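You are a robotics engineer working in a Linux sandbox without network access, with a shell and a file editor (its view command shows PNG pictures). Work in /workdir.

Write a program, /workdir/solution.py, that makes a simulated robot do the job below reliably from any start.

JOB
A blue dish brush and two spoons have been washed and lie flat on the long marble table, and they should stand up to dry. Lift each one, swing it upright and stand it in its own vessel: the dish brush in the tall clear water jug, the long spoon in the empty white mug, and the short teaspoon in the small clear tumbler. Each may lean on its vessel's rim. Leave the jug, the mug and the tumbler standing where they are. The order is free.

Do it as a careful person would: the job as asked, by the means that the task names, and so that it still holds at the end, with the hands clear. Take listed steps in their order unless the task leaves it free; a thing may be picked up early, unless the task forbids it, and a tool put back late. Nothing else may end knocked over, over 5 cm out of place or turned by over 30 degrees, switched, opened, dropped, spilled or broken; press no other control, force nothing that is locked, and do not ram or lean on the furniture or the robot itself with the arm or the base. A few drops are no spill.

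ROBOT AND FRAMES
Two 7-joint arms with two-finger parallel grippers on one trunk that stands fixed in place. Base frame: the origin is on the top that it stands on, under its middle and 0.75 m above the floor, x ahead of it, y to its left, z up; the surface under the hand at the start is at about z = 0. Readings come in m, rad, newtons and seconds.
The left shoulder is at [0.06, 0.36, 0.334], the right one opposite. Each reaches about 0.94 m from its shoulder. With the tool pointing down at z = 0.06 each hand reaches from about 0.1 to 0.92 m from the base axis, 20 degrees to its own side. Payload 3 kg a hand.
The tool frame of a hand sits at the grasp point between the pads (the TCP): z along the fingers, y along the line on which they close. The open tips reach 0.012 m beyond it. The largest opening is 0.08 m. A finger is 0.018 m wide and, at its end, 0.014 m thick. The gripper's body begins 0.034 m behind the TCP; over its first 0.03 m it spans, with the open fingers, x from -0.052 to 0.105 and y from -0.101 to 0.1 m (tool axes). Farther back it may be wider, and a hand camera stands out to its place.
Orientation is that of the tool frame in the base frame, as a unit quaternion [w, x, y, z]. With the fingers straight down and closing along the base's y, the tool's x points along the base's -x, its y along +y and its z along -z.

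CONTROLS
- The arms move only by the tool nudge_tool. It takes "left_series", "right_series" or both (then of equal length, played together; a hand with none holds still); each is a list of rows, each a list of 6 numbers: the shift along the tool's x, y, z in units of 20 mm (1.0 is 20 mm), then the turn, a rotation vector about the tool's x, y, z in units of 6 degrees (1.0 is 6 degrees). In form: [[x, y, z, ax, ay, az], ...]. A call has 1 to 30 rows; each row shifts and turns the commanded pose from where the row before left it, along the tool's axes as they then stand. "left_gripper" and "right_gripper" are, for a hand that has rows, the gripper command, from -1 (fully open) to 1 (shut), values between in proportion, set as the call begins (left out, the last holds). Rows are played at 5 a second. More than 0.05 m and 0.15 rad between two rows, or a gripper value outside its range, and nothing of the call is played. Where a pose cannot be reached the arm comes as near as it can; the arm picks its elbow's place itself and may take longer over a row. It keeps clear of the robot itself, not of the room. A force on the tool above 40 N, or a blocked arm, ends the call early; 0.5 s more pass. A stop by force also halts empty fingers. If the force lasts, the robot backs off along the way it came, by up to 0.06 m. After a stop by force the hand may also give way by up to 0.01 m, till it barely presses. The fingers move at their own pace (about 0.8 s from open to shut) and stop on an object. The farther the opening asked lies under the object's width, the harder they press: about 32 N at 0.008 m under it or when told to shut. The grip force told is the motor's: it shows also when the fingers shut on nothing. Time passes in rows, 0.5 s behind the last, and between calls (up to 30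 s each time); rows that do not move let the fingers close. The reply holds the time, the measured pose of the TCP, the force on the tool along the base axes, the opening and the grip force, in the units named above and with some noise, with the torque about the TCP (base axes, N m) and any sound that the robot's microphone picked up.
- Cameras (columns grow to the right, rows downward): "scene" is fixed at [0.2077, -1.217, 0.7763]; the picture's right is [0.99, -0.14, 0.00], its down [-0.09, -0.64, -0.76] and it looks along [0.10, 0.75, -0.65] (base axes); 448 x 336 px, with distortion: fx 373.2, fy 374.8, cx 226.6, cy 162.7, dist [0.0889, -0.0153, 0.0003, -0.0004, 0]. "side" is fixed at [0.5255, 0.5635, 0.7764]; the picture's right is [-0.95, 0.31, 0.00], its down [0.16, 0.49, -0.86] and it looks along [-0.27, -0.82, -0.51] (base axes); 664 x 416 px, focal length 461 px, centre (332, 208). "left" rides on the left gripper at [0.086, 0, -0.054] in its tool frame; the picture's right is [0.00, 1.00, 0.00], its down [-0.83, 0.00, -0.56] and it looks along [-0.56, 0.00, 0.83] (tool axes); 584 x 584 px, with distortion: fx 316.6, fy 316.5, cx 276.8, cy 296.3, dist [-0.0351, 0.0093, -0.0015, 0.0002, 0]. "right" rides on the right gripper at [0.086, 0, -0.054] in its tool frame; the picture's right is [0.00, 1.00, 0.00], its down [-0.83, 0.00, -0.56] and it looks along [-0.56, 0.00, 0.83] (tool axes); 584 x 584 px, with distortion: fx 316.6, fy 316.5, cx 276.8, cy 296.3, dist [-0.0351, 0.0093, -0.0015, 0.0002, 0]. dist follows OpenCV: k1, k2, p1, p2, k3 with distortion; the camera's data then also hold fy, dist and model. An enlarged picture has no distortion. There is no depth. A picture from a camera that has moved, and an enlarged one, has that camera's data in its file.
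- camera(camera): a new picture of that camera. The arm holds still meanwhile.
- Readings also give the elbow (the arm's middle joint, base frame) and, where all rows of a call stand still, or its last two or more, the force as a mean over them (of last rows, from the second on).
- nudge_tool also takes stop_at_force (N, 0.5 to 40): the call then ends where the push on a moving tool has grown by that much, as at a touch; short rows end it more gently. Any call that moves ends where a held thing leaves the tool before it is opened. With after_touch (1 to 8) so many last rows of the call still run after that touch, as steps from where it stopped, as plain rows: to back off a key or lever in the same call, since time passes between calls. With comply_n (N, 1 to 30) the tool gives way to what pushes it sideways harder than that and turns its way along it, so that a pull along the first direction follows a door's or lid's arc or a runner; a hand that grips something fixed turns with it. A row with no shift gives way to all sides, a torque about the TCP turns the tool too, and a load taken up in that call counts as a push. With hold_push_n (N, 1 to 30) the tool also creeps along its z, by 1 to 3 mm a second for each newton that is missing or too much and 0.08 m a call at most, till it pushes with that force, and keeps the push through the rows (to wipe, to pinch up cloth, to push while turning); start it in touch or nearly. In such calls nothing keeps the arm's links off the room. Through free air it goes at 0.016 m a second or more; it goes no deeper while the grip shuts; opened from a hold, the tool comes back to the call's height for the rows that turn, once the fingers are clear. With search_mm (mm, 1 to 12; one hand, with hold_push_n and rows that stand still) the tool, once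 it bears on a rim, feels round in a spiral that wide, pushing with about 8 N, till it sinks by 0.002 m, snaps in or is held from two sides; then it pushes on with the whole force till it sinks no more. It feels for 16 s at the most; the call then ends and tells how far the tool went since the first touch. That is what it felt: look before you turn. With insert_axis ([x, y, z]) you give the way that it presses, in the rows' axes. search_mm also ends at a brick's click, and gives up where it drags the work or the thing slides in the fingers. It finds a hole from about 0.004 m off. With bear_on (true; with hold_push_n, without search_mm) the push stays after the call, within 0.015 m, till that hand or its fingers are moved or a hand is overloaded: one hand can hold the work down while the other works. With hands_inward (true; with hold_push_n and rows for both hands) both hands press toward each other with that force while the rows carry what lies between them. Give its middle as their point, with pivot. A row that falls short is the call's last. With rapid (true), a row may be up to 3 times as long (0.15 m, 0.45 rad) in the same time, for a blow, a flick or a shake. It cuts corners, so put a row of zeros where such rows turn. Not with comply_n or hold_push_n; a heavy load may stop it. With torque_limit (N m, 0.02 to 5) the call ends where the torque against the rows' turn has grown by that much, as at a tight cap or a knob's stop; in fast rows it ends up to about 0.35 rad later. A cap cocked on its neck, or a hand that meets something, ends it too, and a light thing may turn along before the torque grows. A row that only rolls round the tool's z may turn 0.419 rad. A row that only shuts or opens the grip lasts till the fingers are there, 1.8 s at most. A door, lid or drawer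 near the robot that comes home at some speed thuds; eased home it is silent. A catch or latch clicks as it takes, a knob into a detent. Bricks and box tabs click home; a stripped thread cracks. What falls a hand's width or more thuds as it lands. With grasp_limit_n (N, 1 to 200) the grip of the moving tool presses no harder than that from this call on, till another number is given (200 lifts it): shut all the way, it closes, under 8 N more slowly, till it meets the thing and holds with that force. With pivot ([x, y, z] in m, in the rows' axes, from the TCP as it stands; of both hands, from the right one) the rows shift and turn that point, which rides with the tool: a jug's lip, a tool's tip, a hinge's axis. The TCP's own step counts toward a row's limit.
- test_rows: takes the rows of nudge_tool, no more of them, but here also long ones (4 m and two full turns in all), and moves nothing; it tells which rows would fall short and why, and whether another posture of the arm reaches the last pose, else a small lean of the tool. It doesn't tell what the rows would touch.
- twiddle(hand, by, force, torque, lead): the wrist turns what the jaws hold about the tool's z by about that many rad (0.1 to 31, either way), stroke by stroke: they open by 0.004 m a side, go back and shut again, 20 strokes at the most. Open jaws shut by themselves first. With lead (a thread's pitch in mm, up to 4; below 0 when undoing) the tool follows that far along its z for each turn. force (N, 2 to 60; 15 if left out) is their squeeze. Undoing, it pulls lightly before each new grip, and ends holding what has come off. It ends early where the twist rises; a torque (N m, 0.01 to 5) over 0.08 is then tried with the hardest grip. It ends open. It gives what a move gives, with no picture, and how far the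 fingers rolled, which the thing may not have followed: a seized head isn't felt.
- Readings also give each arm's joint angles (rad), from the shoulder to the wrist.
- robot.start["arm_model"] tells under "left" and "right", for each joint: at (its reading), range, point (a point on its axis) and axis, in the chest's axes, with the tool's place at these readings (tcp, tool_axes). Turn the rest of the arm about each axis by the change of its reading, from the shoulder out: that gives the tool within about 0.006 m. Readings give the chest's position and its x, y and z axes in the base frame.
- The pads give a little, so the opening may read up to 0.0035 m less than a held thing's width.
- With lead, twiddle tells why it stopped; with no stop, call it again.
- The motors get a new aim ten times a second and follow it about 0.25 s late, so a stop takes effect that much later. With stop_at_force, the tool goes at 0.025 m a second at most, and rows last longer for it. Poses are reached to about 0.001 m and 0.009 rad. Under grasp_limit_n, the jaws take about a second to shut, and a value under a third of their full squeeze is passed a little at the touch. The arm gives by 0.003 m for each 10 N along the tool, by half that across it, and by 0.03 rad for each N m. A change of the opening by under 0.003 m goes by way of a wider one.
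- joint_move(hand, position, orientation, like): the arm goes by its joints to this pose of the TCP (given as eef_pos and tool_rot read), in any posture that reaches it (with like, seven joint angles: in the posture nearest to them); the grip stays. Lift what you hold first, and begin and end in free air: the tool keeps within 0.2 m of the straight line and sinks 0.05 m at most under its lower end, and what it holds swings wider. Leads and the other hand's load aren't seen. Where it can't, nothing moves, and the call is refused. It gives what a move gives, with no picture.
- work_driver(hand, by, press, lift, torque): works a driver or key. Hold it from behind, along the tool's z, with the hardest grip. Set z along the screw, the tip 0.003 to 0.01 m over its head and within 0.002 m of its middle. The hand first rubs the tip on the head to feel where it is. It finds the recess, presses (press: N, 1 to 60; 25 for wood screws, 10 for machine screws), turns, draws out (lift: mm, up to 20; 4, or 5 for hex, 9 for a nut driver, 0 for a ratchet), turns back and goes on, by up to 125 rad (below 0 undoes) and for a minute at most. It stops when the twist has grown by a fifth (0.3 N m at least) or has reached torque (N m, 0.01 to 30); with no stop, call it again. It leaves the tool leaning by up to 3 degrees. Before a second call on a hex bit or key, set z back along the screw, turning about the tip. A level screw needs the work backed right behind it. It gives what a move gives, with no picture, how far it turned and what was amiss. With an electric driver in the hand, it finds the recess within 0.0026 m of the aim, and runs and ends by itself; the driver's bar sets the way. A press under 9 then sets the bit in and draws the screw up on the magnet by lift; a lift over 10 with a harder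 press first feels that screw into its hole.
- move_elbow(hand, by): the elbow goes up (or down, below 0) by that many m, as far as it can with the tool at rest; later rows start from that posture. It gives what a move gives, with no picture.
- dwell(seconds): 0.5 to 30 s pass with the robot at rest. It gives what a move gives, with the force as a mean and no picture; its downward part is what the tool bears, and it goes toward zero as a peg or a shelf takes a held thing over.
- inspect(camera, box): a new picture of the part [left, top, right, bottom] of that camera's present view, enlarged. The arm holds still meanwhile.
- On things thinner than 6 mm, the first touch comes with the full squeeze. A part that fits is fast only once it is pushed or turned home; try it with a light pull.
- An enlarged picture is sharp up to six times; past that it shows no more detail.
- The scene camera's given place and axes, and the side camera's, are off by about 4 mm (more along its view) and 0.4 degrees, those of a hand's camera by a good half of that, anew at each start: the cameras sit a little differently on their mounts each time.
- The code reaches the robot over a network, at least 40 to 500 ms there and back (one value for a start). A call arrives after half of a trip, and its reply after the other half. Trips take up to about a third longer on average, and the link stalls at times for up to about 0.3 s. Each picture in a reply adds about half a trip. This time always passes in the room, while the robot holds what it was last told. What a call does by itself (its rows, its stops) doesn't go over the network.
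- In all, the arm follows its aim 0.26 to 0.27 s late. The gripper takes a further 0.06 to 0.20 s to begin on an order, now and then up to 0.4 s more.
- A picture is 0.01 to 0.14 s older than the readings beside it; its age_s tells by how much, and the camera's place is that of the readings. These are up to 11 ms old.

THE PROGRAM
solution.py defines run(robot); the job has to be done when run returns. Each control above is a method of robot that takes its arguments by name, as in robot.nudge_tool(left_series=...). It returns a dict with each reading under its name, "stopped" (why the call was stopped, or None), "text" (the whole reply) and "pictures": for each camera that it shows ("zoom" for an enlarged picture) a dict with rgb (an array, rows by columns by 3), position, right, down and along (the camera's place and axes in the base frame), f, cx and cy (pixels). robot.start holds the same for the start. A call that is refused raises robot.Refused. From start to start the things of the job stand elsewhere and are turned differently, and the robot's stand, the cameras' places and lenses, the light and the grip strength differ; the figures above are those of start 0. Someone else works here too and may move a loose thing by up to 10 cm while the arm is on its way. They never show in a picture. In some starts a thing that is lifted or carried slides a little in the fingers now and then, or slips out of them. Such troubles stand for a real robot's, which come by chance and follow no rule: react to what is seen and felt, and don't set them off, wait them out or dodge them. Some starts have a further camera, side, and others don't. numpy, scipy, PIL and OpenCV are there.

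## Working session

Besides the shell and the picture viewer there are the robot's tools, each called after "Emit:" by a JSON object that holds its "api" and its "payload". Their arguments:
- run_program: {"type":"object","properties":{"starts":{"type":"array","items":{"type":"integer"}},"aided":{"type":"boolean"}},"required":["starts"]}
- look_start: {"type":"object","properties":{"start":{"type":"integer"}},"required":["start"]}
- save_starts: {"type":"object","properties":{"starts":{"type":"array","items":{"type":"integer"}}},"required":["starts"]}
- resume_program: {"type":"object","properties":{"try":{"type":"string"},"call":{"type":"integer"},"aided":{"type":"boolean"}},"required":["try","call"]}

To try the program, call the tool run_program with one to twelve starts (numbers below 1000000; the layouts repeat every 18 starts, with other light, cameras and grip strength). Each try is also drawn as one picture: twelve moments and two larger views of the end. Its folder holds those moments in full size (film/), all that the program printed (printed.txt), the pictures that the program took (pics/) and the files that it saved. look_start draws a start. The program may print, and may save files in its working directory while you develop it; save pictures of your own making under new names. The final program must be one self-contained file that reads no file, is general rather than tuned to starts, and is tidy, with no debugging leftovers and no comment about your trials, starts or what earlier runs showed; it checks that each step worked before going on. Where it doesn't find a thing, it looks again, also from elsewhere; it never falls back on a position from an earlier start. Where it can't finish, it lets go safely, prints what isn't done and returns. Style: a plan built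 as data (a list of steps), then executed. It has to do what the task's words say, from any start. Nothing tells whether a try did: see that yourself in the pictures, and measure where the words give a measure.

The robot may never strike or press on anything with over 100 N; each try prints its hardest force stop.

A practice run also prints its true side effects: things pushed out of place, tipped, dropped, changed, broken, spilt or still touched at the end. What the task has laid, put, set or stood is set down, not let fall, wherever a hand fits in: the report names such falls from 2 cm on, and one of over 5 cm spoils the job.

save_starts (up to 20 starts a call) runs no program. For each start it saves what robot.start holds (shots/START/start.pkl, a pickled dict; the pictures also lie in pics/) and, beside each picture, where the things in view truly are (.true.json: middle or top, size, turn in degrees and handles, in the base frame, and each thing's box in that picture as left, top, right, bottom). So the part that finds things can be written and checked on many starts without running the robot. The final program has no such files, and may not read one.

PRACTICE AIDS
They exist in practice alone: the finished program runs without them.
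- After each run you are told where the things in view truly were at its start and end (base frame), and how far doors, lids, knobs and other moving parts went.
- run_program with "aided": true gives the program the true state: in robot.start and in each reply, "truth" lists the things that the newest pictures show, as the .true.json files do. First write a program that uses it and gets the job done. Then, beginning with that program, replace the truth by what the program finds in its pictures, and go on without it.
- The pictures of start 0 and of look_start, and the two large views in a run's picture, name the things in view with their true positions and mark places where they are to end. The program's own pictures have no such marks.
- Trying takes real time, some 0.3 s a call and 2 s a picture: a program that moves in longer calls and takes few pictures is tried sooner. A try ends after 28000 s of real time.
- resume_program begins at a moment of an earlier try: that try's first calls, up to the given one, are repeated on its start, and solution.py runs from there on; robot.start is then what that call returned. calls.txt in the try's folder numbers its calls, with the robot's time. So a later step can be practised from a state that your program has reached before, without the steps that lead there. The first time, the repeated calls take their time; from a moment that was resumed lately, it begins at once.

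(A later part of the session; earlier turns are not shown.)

View /tmp/a.png

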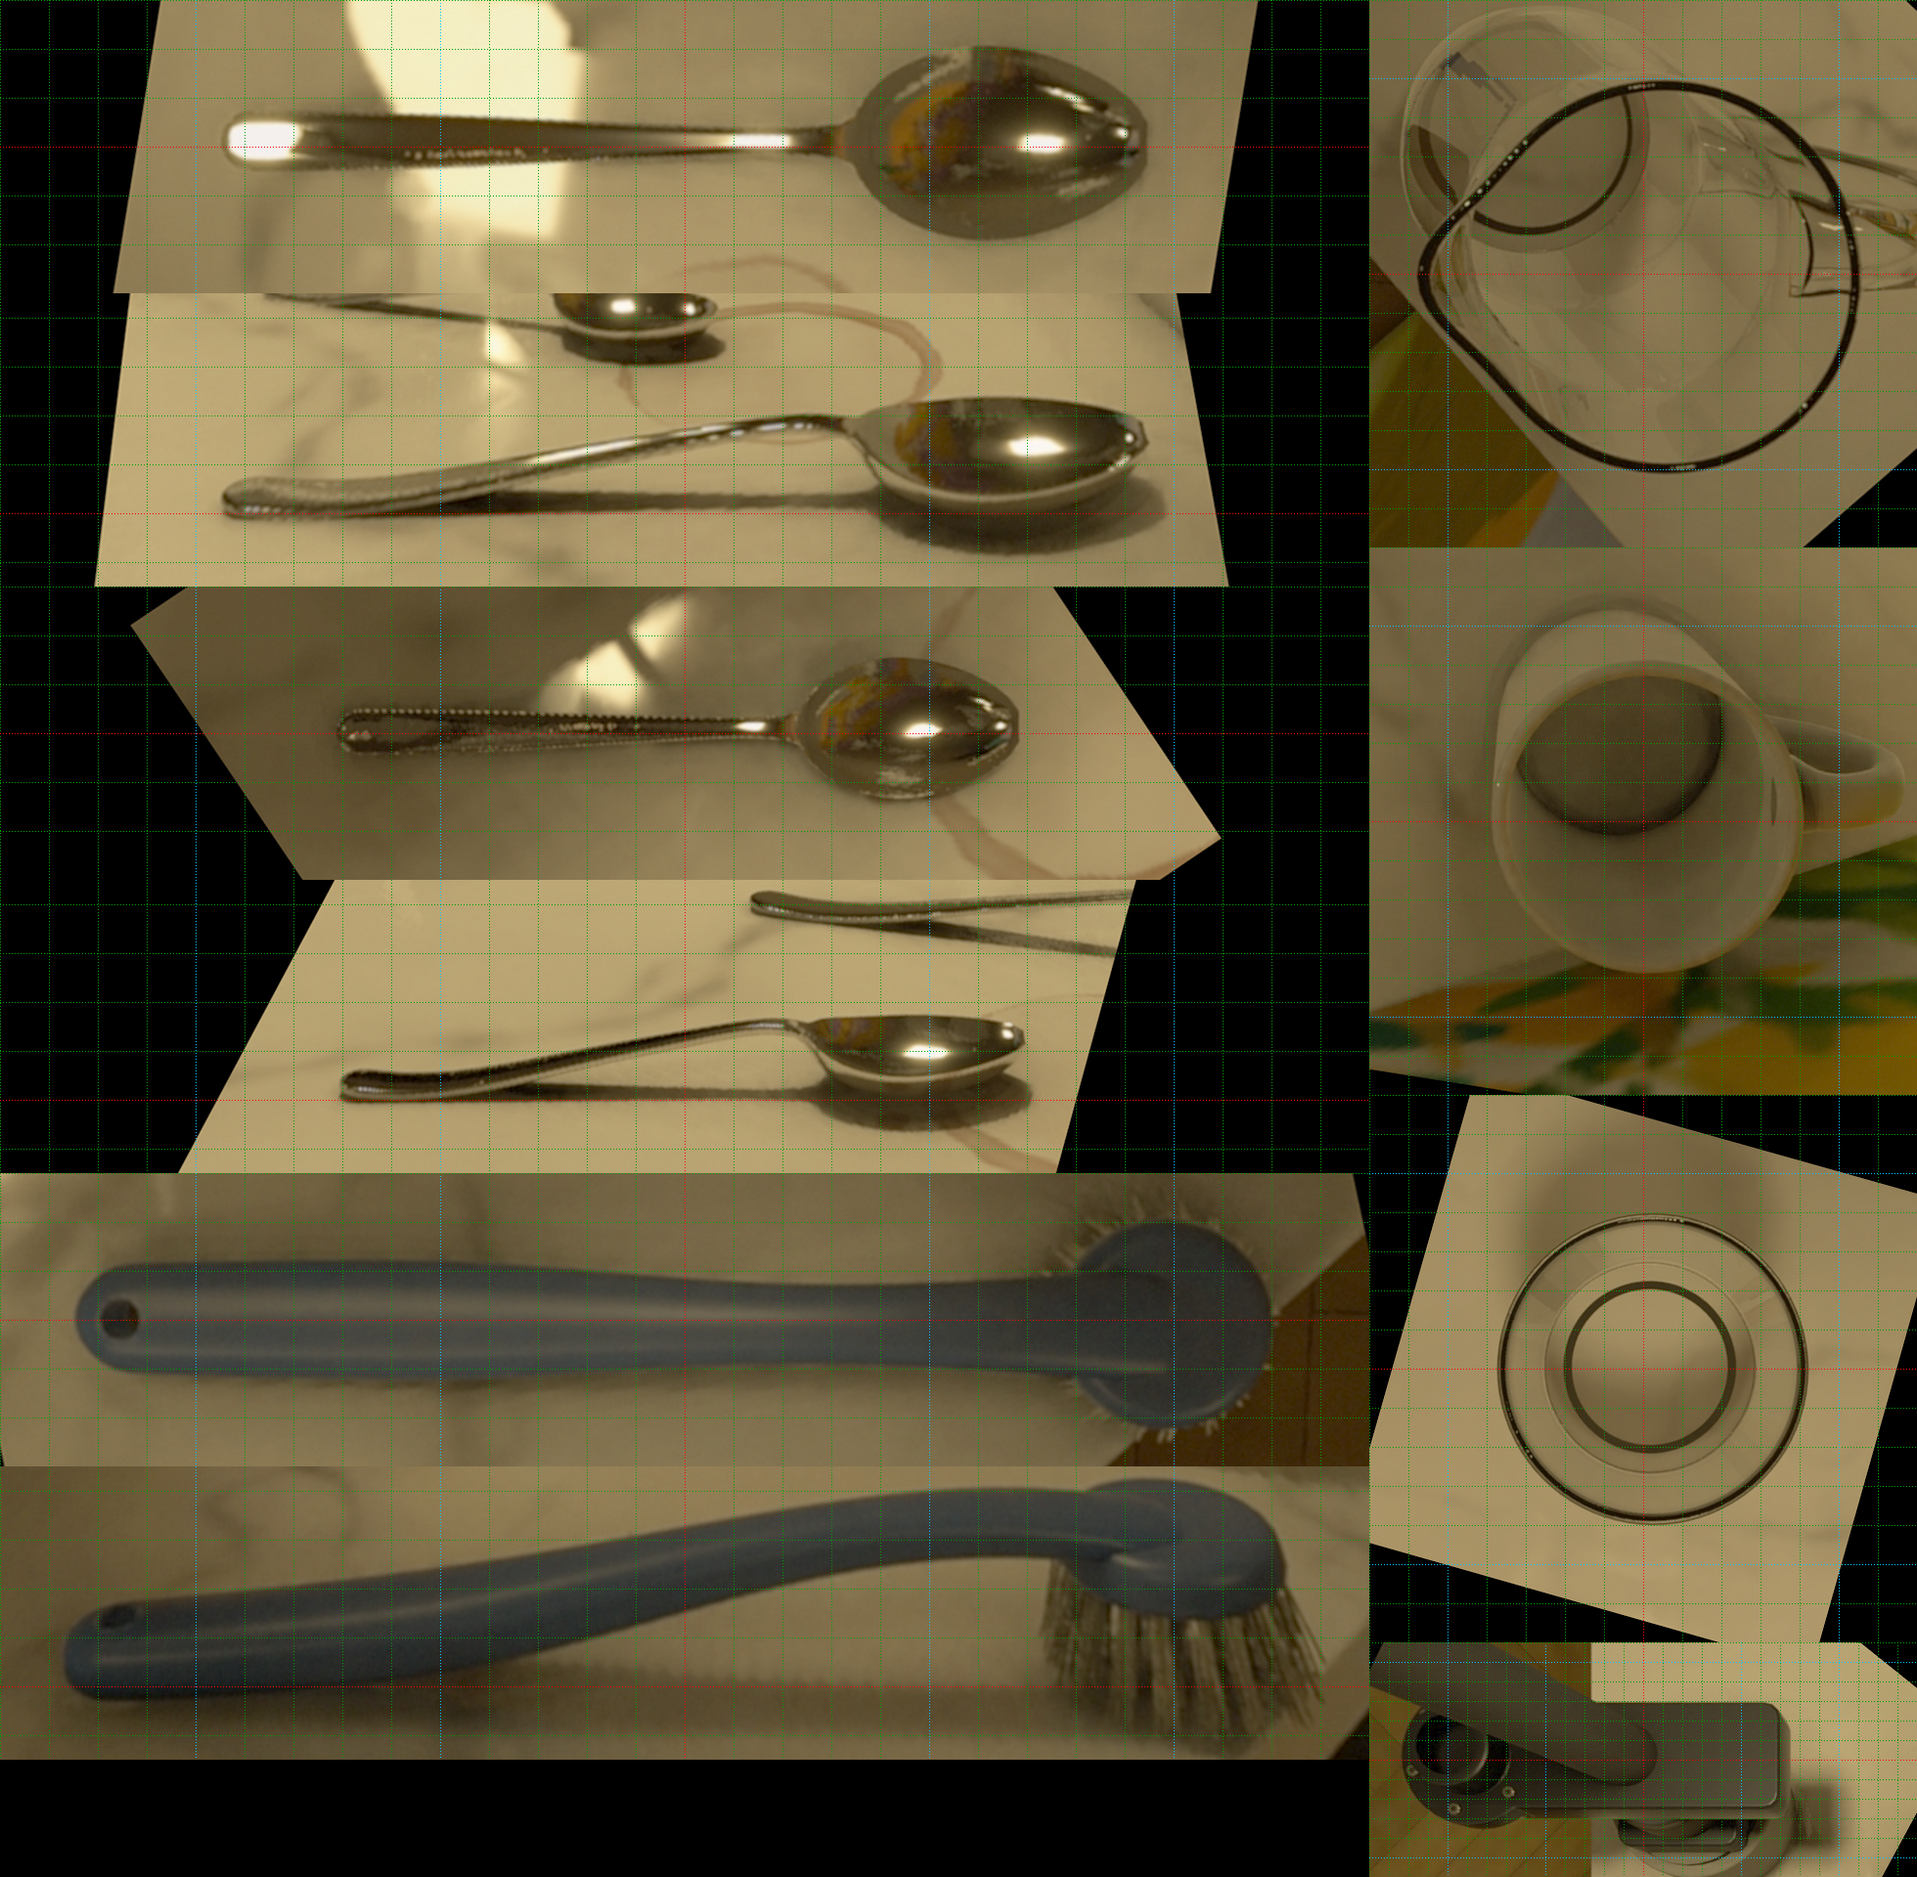

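```bash
cd /workdir; ls; wc -l src/*.py; cat tl.py
```

```text
an4.py
an5.py
an6.py
an7.py
bound.pkl
pics
runs
shots
solution.py
src
start0
tl.py
  162 src/body.py
   33 src/cam.py
   27 src/exp1.py
   16 src/exp2.py
   16 src/exp3.py
   80 src/exp4.py
   18 src/exp5.py
   26 src/exp6.py
   25 src/exp7.py
   30 src/expc.py
   51 src/expp.py
   81 src/kin.py
  135 src/rig.py
  700 total
import pickle,json,glob,numpy as np
def truth(s):
    T={}
    for f in sorted(glob.glob(f'/workdir/shots/{s}/pics/*.true.json')):
        for t in json.load(open(f))['things']:
            k=t['name']
            if k in T and np.linalg.norm(np.array(T[k]['centre'])-t['centre'])>0.01: k=k+'2'
            T.setdefault(k,t)
    return T
def start(s): return pickle.load(open(f'/workdir/shots/{s}/start.pkl','rb'))
import cv2,os
np.set_printoptions(precision=3,suppress=True,linewidth=200)
def loadpic(f):
    f=f.replace('.png',''); d=json.load(open(f+'.json')); d['rgb']=cv2.imread(f+'.png')[...,::-1].copy(); return d
def src(*names):
    g={'cv2':cv2}
    exec('\n'.join(open(f'/workdir/src/{n}.py').read() for n in names),g); return g
def grid(ims,cols,w=None):
    w=w or ims[0].shape[1]
    ims=[cv2.resize(i,(w,i.shape[0]*w//i.shape[1]),interpolation=cv2.INTER_AREA if i.shape[1]>w else cv2.INTER_CUBIC) for i in ims]
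    ims=[cv2.cvtColor(i,cv2.COLOR_GRAY2RGB) if i.ndim==2 else i for i in ims]
    h=max(i.shape[0] for i in ims); ims=[np.pad(i,((0,h-i.shape[0]),(0,0),(0,0))) for i in ims]
    while len(ims)%cols: ims.append(ims[0]*0)
    return np.vstack([np.hstack(ims[i:i+cols]) for i in range(0,len(ims),cols)])
def show(im,f='/tmp/a.png'): cv2.imwrite(f,np.ascontiguousarray(im[...,::-1]))
```

```bash
cd /workdir; cat src/kin.py src/cam.py src/body.py src/rig.py
```

```text
import numpy as np
from scipy.spatial.transform import Rotation

# ---------------------------------------------------------------- kinematics
# The right arm is modelled; the left one is its mirror image.
SHOULDER = np.array([0.06, -0.36, 0.334])
MIRROR = {'left': np.array([1., -1, 1]), 'right': np.ones(3)}
UPPER, FORE, CRANK, WRIST, HAND = 0.316, 0.384, 0.0825, 0.088, 0.207
LINKS = [(0, 0, 0), (0, 0, -1), (0, UPPER, 1), (CRANK, 0, 1), (-CRANK, FORE, -1), (0, 0, 1), (WRIST, 0, 1)]
SIGN = np.array([1, 1, 1, -1, 1, -1, 1.])
ZERO = np.array([0, 0, 0, 0, 0, np.pi, 0])
LOW = np.array([-2.862, -1.727, -2.862, 0.105, -2.862, -0.575, -3.647])
HIGH = np.array([2.862, 1.727, 2.862, 3.036, 2.862, 3.124, 2.076])


def unit(v):
    v = np.asarray(v, float)
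    return v / (np.linalg.norm(v, axis=-1, keepdims=True) + 1e-12)


def dot(a, b):
    return (a * b).sum(-1)


def link_frames(arm, q):
    """Axes (n, 8, 3, 3) and origins (n, 8, 3) of the seven links and the tool."""
    angle = np.atleast_2d(q) * SIGN + ZERO
    n = len(angle)
    x, y, z = (np.tile(e, (n, 1)) for e in np.eye(3))
    p = np.tile(SHOULDER, (n, 1))
    axes, origins = np.empty((n, 8, 3, 3)), np.empty((n, 8, 3))
    for i, (a, d, twist) in enumerate(LINKS):
        if twist:
            y, z = twist * z, -twist * y
        p = p + a * x + d * z
        c, s = np.cos(angle[:, i:i + 1]), np.sin(angle[:, i:i + 1])
        x, y = c * x + s * y, c * y - s * x
        axes[:, i], origins[:, i] = np.stack([x, y, z], -1), p
    axes[:, 7], origins[:, 7] = np.stack([-x, -y, z], -1) * MIRROR[arm], p + HAND * z
    return axes * MIRROR[arm][:, None], origins * MIRROR[arm]


def tool_pose(arm, q):
    axes, origins = link_frames(arm, q)
    return axes[0, 7], origins[0, 7]


def postures(arm, rot, pos, rolls):
    """Joint angles (n, m, 4, 7) for n tool poses and m last-joint angles; NaN where there are none."""
    rot = np.reshape(rot, (-1, 1, 1, 3, 3)) * np.outer(MIRROR[arm], MIRROR[arm])
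    pos = np.reshape(pos, (-1, 1, 1, 3)) * MIRROR[arm]
    rolls = np.broadcast_to(rolls, (len(rot), np.shape(rolls)[-1]))[:, :, None]
    q7 = rolls
    c7, s7 = np.cos(q7)[..., None], np.sin(q7)[..., None]
    x7, y7, z7 = -rot[..., 0], -rot[..., 1], rot[..., 2]
    x6, z6 = c7 * x7 - s7 * y7, s7 * x7 + c7 * y7
    reach = pos - HAND * z7 - WRIST * x6 - SHOULDER
    upper, fore = np.hypot(UPPER, CRANK), np.hypot(FORE, CRANK)
    with np.errstate(invalid='ignore', divide='ignore'):
        inner = np.arccos((upper ** 2 + fore ** 2 - dot(reach, reach)) / (2 * upper * fore))
        q4 = inner + np.arctan2(UPPER, CRANK) + np.arctan2(FORE, CRANK) - 2 * np.pi
        c4, s4 = np.cos(q4), np.sin(q4)
        along, across = FORE + UPPER * c4 - CRANK * s4, CRANK * c4 + UPPER * s4 - CRANK
        u, v = dot(reach, x6), -dot(reach, z7)
        q6 = np.arctan2(u, v) + np.array([1, 1, -1, -1]) * np.arccos(along / np.hypot(u, v))
        c6, s6 = np.cos(q6)[..., None], np.sin(q6)[..., None]
        z5, x5 = s6 * x6 - c6 * z7, c6 * x6 + s6 * z7
        x4 = (reach - along[..., None] * z5) / across[..., None]
        z4 = np.cross(x4, z5)
        q5 = np.arctan2(-dot(x5, z4), dot(x5, x4))
        x3, z3 = c4[..., None] * x4 - s4[..., None] * z5, s4[..., None] * x4 + c4[..., None] * z5
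        flip = np.array([1, -1, 1, -1])
        q1 = np.arctan2(flip * z3[..., 1], flip * z3[..., 0])
        q2 = flip * np.arccos(np.clip(z3[..., 2], -1, 1))
        z2 = np.stack([-np.sin(q1), np.cos(q1), 0 * q1], -1)
        q3 = np.arctan2(dot(x3, z2), dot(x3, np.cross(z2, z3)))
        q = (np.stack(np.broadcast_arrays(q1, q2, q3, q4, q5, q6, q7), -1) - ZERO) * SIGN
        middle = (LOW + HIGH) / 2
        q = (q - middle + np.pi) % (2 * np.pi) - np.pi + middle
        q[~((q >= LOW) & (q <= HIGH)).all(-1)] = np.nan
    return q


# ---------------------------------------------------------------- cameras
class View:
    """One picture with the place and lens of its camera."""

    def __init__(self, picture):
        self.rgb = np.asarray(picture['rgb'])
        self.eye = np.array(picture['position'], float)
        self.axes = Rotation.from_matrix(np.array([picture[k] for k in ('right', 'down', 'along')], float).T).as_matrix()
        self.focal = np.array([picture['f'], picture.get('fy', picture['f'])], float)
        self.centre = np.array([picture['cx'], picture['cy']], float)
        self.dist = np.array(picture.get('dist', np.zeros(5)), float)

    def project(self, points):
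        local = (np.asarray(points) - self.eye) @ self.axes
        depth = np.maximum(local[..., 2], 1e-3)
        x, y = np.clip(local[..., 0] / depth, -1.5, 1.5), np.clip(local[..., 1] / depth, -1.5, 1.5)
        k1, k2, p1, p2, k3 = self.dist
        r2 = x * x + y * y
        radial = 1 + r2 * (k1 + r2 * (k2 + r2 * k3))
        bent = np.stack([x * radial + 2 * p1 * x * y + p2 * (r2 + 2 * x * x),
                         y * radial + 2 * p2 * x * y + p1 * (r2 + 2 * y * y)], -1)
        return np.where(local[..., 2:] > 1e-3, bent * self.focal + self.centre, -1e4)

    def rays(self, pixels):
        matrix = np.array([[self.focal[0], 0, self.centre[0]], [0, self.focal[1], self.centre[1]], [0, 0, 1]])
        flat = cv2.undistortPoints(np.reshape(pixels, (-1, 1, 2)).astype(float), matrix, self.dist).reshape(-1, 2)
        return np.c_[flat, np.ones(len(flat))] @ self.axes.T

    def on_level(self, pixels, height):
        rays = self.rays(pixels)
        return self.eye + rays * ((height - self.eye[2]) / rays[:, 2:])


# ---------------------------------------------------------------- the robot's body and the room
def beads(link, start, end, radius, count=2):
    return [(link, *p, radius) for p in np.linspace(start, end, count)]


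# Balls that fill the links and the hand: link, place in its frame, radius.
BALLS = np.array(
    beads(0, (0, -0.03, 0), (0, -0.075, 0), 0.058) + beads(0, (0, -0.04, -0.06), (0, -0.01, -0.11), 0.058)
    + beads(1, (0, 0, 0.03), (0, 0, 0.075), 0.058) + beads(1, (0, -0.06, 0.04), (0, -0.12, 0.005), 0.058)
    + beads(1, (0, -0.17, 0), (0, -0.22, 0), 0.06) + beads(2, (0.01, 0.005, -0.06), (0.05, 0.035, -0.03), 0.056)
    + beads(2, (0.0825, 0.02, 0), (0.0825, 0.06, 0), 0.057) + beads(3, (0, 0, 0.02), (0, 0, 0.06), 0.057)
    + beads(3, (-0.04, 0.03, 0.035), (-0.08, 0.065, 0), 0.057) + beads(4, (0, 0, -0.27), (0, 0.005, -0.22), 0.058)
    + beads(4, (0, 0.04, -0.185), (0, 0.04, -0.185), 0.05, 1) + beads(4, (0, 0.075, -0.145), (0, 0.09, -0.055), 0.036, 4)
    + beads(4, (0, 0.035, 0), (0, 0.08, 0), 0.054) + beads(5, (0, 0, 0.005), (0.045, 0, 0.005), 0.053)
    + beads(5, (0.088, 0.04, 0), (0.088, -0.012, 0), 0.05) + beads(6, (0, 0, 0.06), (0, 0, 0.085), 0.048)
    + beads(6, (-0.015, -0.04, 0.08), (-0.013, -0.072, 0.086), 0.025)
    + beads(6, (0.015, -0.04, 0.08), (0.013, -0.072, 0.086), 0.025)
    + beads(7, (0, -0.082, -0.052), (0, 0.082, -0.052), 0.022, 9) + beads(7, (0, -0.075, -0.08), (0, 0.075, -0.08), 0.028, 7)
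    + beads(7, (0, -0.068, -0.1), (0, 0.068, -0.1), 0.03, 5)
    + beads(7, (-0.035, -0.015, -0.07), (-0.035, 0.015, -0.07), 0.022)
    + beads(7, (-0.035, -0.015, -0.1), (-0.035, 0.015, -0.1), 0.022)
    + beads(7, (0.035, 0, -0.1), (0.07, 0, -0.075), 0.013, 3) + beads(7, (0.089, 0, -0.06), (0.089, 0, -0.06), 0.022, 1))
# Rods (one end, the other, radius): the mast with its foot and head, and what the arms keep out of round their feet.
MAST = [((0.007, 0, 0), (-0.163, 0, 0.81), 0.019), ((-0.163, 0, 0.81), (-0.163, 0, 1.1), 0.05),
        ((-0.1, 0, 0.088), (0.06, 0, 0.088), 0.03), ((0, 0, -0.1), (0, 0, 0.015), 0.045)]
FEET = [((0.062, y, 0.092), (-0.01, y, 0.087), 0.104) for y in (-0.36, 0.36)]
OTHER = {'left': 'right', 'right': 'left'}


def finger_balls(width):
    return np.array([ball for side in (-1, 1) for ball in
                     beads(7, (0, side * (width / 2 + 0.007), 0.003), (0, side * (width / 2 + 0.015), -0.025), 0.0105, 3)])


def ball_places(arm, q, balls):
    axes, origins = link_frames(arm, q)
    link = balls[:, 0].astype(int)
    return np.einsum('nbij,bj->nbi', axes[:, link], balls[:, 1:4]) + origins[:, link]


def rod_distance(points, start, end):
    span, offset = np.subtract(end, start), points - start
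    share = np.clip(offset @ span / (span @ span + 1e-12), 0, 1)
    return np.linalg.norm(offset - share[..., None] * span, axis=-1)


def cross_distance(first, second):
    square = dot(first, first)[..., None] + dot(second, second)[..., None, :] - 2 * first @ np.swapaxes(second, -1, -2)
    return np.sqrt(np.maximum(square, 0))


def block(centre, top, radius=0.0, half=(0.0, 0.0), yaw=0.0):
    """An upright solid on the table: a rectangle, grown by a radius."""
    return np.array([centre[0], centre[1], top, radius, half[0], half[1], yaw])


def block_distance(points, solid):
    x, y, top, radius, half_x, half_y, yaw = solid
    dx, dy = points[..., 0] - x, points[..., 1] - y
    along = np.maximum(np.abs(dx * np.cos(yaw) + dy * np.sin(yaw)) - half_x, 0)
    across = np.maximum(np.abs(dy * np.cos(yaw) - dx * np.sin(yaw)) - half_y, 0)
    out, over = np.hypot(along, across) - radius, points[..., 2] - top
    return np.hypot(np.maximum(out, 0), np.maximum(over, 0)) + np.minimum(np.maximum(out, over), 0)


class Space:
    """Where one arm, with what it holds, may be. All gaps are in metres beyond the margin that is kept."""

    def __init__(self, arm, other_q, bounds, solids, width, load=None):
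        self.arm, self.bounds, self.solids = arm, bounds, solids
        parts = [BALLS, finger_balls(width)] + ([] if load is None else [np.c_[np.full(len(load), 7), load]])
        self.balls = np.vstack(parts)
        self.link, self.radius = self.balls[:, 0], self.balls[:, 4]
        self.tips = np.arange(len(self.balls)) >= len(BALLS)
        self.load = np.arange(len(self.balls)) >= len(BALLS) + len(parts[1])
        self.other = None if other_q is None else ball_places(OTHER[arm], other_q, BALLS)[0]

    def fixed_gap(self, places, which, margin):
        """Gap of some of the balls to all that stands still."""
        radius, hand = self.radius[which], self.link[which] == 7
        near = np.where(hand, margin, np.where(self.link[which] >= 5, margin + 0.008, margin + 0.02))
        low, high = self.bounds
        gap = np.minimum(places - low, high - places)[..., :2].min(-1) - np.maximum(near, 0.015)
        gap = np.minimum(gap, high[2] - places[..., 2])
        gap = np.minimum(gap, places[..., 2] - np.where(self.tips[which], 3 * margin - 0.04, 2 * near - margin - 0.004))
        for solid in self.solids:
            gap = np.minimum(gap, block_distance(places, solid) - near)
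        for start, end, thick in MAST:
            gap = np.minimum(gap, rod_distance(places, start, end) - thick - near + np.where(hand, 0.004, 0))
        free = (self.link[which] >= 2) & ~self.load[which]
        for start, end, thick in FEET:
            gap = np.minimum(gap, np.where(free, rod_distance(places, start, end) - thick - near + 0.008, 1))
        return (gap - radius).min(-1)

    def hand_gap(self, rot, pos, margin):
        which = self.link == 7
        places = np.einsum('nij,bj->nbi', rot, self.balls[which, 1:4]) + pos[:, None]
        return self.fixed_gap(places, which, margin)

    def gap(self, q, margin):
        places = ball_places(self.arm, q, self.balls)
        gap = self.fixed_gap(places[:, self.link >= 1], self.link >= 1, margin)
        pairs = [(self.link <= 1, self.link >= 5, 0.03), ((self.link >= 2) & (self.link <= 4), self.link == 7, 0.012)]
        for first, second, keep in pairs:
            apart = cross_distance(places[:, first], places[:, second]) - self.radius[first, None] - self.radius[second]
            gap = np.minimum(gap, apart.min((1, 2)) - keep)
        if self.other is not None:
            apart = cross_distance(places, self.other) - self.radius[:, None] - BALLS[:, 4]
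            gap = np.minimum(gap, apart.min((1, 2)) - 0.035)
        return gap

    def route(self, start, goal, margin, rng):
        """Joint-space corners from start to goal, or None. The margin shrinks toward an end that lacks it."""
        ends = np.array([start, goal])
        lack = np.minimum(self.gap(ends, margin) - 0.004, 0)

        def clear_part(a, b):
            line = np.linspace(a, b, int(np.abs(a - b).max() / 0.035) + 2)
            closeness = np.clip(1.2 - np.linalg.norm(line[:, None] - ends, axis=-1) / 0.5, 0, 1)
            blocked = np.flatnonzero(self.gap(line, margin) < (lack * closeness).min(-1))
            return line[:blocked[0] if len(blocked) else None], not len(blocked)

        def grow():
            trees = [([start], [-1]), ([goal], [-1])]
            for turn in range(900):
                spread = 0.25 + turn / 250
                aim = np.clip(start + rng.uniform() * (goal - start) + rng.normal(0, spread, 7), LOW + 0.08, HIGH - 0.08)
                for joining, (nodes, parents) in enumerate((trees[turn % 2], trees[1 - turn % 2])):
                    nearest = int(np.argmin(np.linalg.norm(np.array(nodes) - aim, axis=1)))
                    line, whole = clear_part(nodes[nearest], aim)
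                    if not whole and len(line) < 4:
                        break
                    aim = line[-1 if whole else -2]
                    nodes.append(aim)
                    parents.append(nearest)
                    if whole and joining:
                        return trace(*trees[0])[::-1] + trace(*trees[1])[1:]
            return None

        def trace(nodes, parents):
            chain, index = [], len(nodes) - 1
            while index >= 0:
                chain.append(nodes[index])
                index = parents[index]
            return chain

        path = [start, goal] if clear_part(start, goal)[1] else grow()
        for _ in range(60 if path and len(path) > 2 else 0):
            (i, u), (j, v) = (divmod(t, 1) for t in np.sort(rng.uniform(0, len(path) - 1, 2)))
            i, j = int(i), int(j)
            a, b = path[i] + u * (path[i + 1] - path[i]), path[j] + v * (path[j + 1] - path[j])
            if i < j and clear_part(a, b)[1]:
                path = path[:i + 1] + [a, b] + path[j + 1:]
        index = 0
        while path and index + 2 < len(path):
            if clear_part(path[index], path[index + 2])[1]:
                del path[index + 1]
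            else:
                index += 1
        return path


# ---------------------------------------------------------------- driving the arms
CAMERA_PLACE = np.array([0.086, 0, -0.054])
CAMERA_AXES = np.array([[0, 1, 0], [-0.8275, 0, -0.5613], [-0.5613, 0, 0.8275]]).T
ROLLS = np.linspace(LOW[6] + 0.1, HIGH[6] - 0.1, 40)
TRAVEL, CLOSE = 0.03, 0.008
UP = np.array([0., 0, 1])


class Setback(Exception):
    """A step did not work as planned; it may be tried anew."""


def heading(yaw):
    return np.stack([np.cos(yaw), np.sin(yaw), np.zeros_like(yaw)], -1)


def turned(axis, angle):
    return Rotation.from_rotvec(np.asarray(axis) * np.asarray(angle)[..., None]).as_matrix()


def camera_pose(eye, target, down):
    """The tool pose that puts the hand camera at eye, looking at target, with the picture's down toward down."""
    along = unit(np.subtract(target, eye))
    down = unit(down - dot(down, along)[..., None] * along)
    rot = np.stack([np.cross(down, along), down, along], -1) @ CAMERA_AXES.T
    return rot, eye - rot @ CAMERA_PLACE


def blend(first, second, count):
    """So many poses on the straight way from the first pose to the second, which is the last of them."""
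    share = np.arange(1, count + 1)[:, None] / count
    swing = Rotation.from_matrix(first[0].T @ second[0]).as_rotvec()
    return list(zip(first[0] @ Rotation.from_rotvec(share * swing).as_matrix(), first[1] + share * (second[1] - first[1])))


def slack(q):
    return np.minimum(q - LOW, HIGH - q).min(-1)


class Rig:
    """The robot with its latest readings."""

    def __init__(self, robot):
        self.robot, self.state = robot, dict(robot.start)
        self.aim = {arm: self.pose(arm) for arm in OTHER}
        self.rng = np.random.default_rng(0)

    def q(self, arm):
        return np.array(self.state[arm + '_joint angles'])

    def pose(self, arm):
        rot = Rotation.from_quat(np.roll(self.state[arm + '_tool_rot'], -1)).as_matrix()
        return rot, np.array(self.state[arm + '_eef_pos'])

    def width(self, arm):
        return self.state[arm + '_grip_width']

    def picture(self, camera):
        return View(self.robot.camera(camera=camera)['pictures'][camera])

    def rows(self, arm, poses):
        rows, (rot, pos) = [], self.aim[arm]
        for next_rot, next_pos in poses:
            swing = Rotation.from_matrix(rot.T @ next_rot).as_rotvec()
            rows.append(np.r_[rot.T @ (next_pos - pos) / 0.02, swing / np.radians(6)].tolist())
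            rot, pos = next_rot, next_pos
        return rows

    def steps(self, arm, corners, step):
        poses, last = [], self.aim[arm]
        for corner in corners:
            swing = Rotation.from_matrix(last[0].T @ corner[0]).magnitude()
            poses += blend(last, corner, int(max(np.linalg.norm(corner[1] - last[1]) / step, swing / 0.08)) + 1)
            last = corner
        return poses

    def reaches(self, arm, corners):
        reply = self.robot.test_rows(**{arm + '_series': self.rows(arm, self.steps(arm, corners, 0.04)[:30])})
        return 'fall short' not in reply['text']

    def slide(self, arm, corners, step=0.02, **options):
        """Moves the tool in straight lines through these poses; tells why it stopped early, if it did."""
        poses = self.steps(arm, corners, step)
        for first in range(0, len(poses), 30):
            part = poses[first:first + 30]
            self.state = self.robot.nudge_tool(**{arm + '_series': self.rows(arm, part)}, **options)
            missed = np.linalg.norm(self.pose(arm)[1] - part[-1][1]) > 0.004
            self.aim[arm] = self.pose(arm) if self.state['stopped'] or missed else part[-1]
            if self.state['stopped'] or missed:
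                return self.state['stopped'] or 'fell short'
        return None

    def grip(self, arm, width, **options):
        orders = {arm + '_series': [[0] * 6] * 3, arm + '_gripper': float(np.clip(1 - width / 0.04, -1, 1))}
        self.state = self.robot.nudge_tool(**orders, **options)

    def hop(self, arm, q):
        rot, pos = tool_pose(arm, q)
        orientation = np.roll(Rotation.from_matrix(rot).as_quat(), 1)
        try:
            self.state = self.robot.joint_move(hand=arm, position=pos.tolist(), orientation=orientation.tolist(), like=q.tolist())
        except self.robot.Refused as refusal:
            raise Setback(f'the {arm} arm found no way: {refusal}')
        self.aim[arm] = self.pose(arm) if self.state['stopped'] else (rot, pos)
        if self.state['stopped']:
            raise Setback(self.state['stopped'])

    def travel(self, space, goal):
        """Takes the arm to these joint angles in short hops, planning anew where it strays."""
        arm = space.arm
        for _ in range(4):
            path = space.route(self.q(arm), goal, TRAVEL, self.rng)
            if path is None:
                raise Setback(f'no clear way for the {arm} arm')
            hops = [q for a, b in zip(path, path[1:]) for q in np.linspace(a, b, int(np.abs(a - b).max() / 0.45) + 2)[1:]]
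            for q in hops:
                self.hop(arm, q)
                if np.abs(self.q(arm) - q).max() > 0.15:
                    break
            else:
                return
        raise Setback(f'the {arm} arm does not keep to its way')


def clear_postures(space, rot, pos, margin):
    """All clear postures for these tool poses, and for each the index of its pose."""
    index = np.flatnonzero(space.hand_gap(rot, pos, margin) > 0)
    q = postures(space.arm, rot[index], pos[index], ROLLS).reshape(-1, 7)
    index = np.repeat(index, 4 * len(ROLLS))
    keep = np.nan_to_num(slack(q), nan=-1) > 0.1
    q, index = q[keep], index[keep]
    keep = np.concatenate([space.gap(q[i:i + 500], margin) > 0 for i in range(0, len(q), 500)] + [np.zeros(0, bool)])
    return q[keep], index[keep]
```

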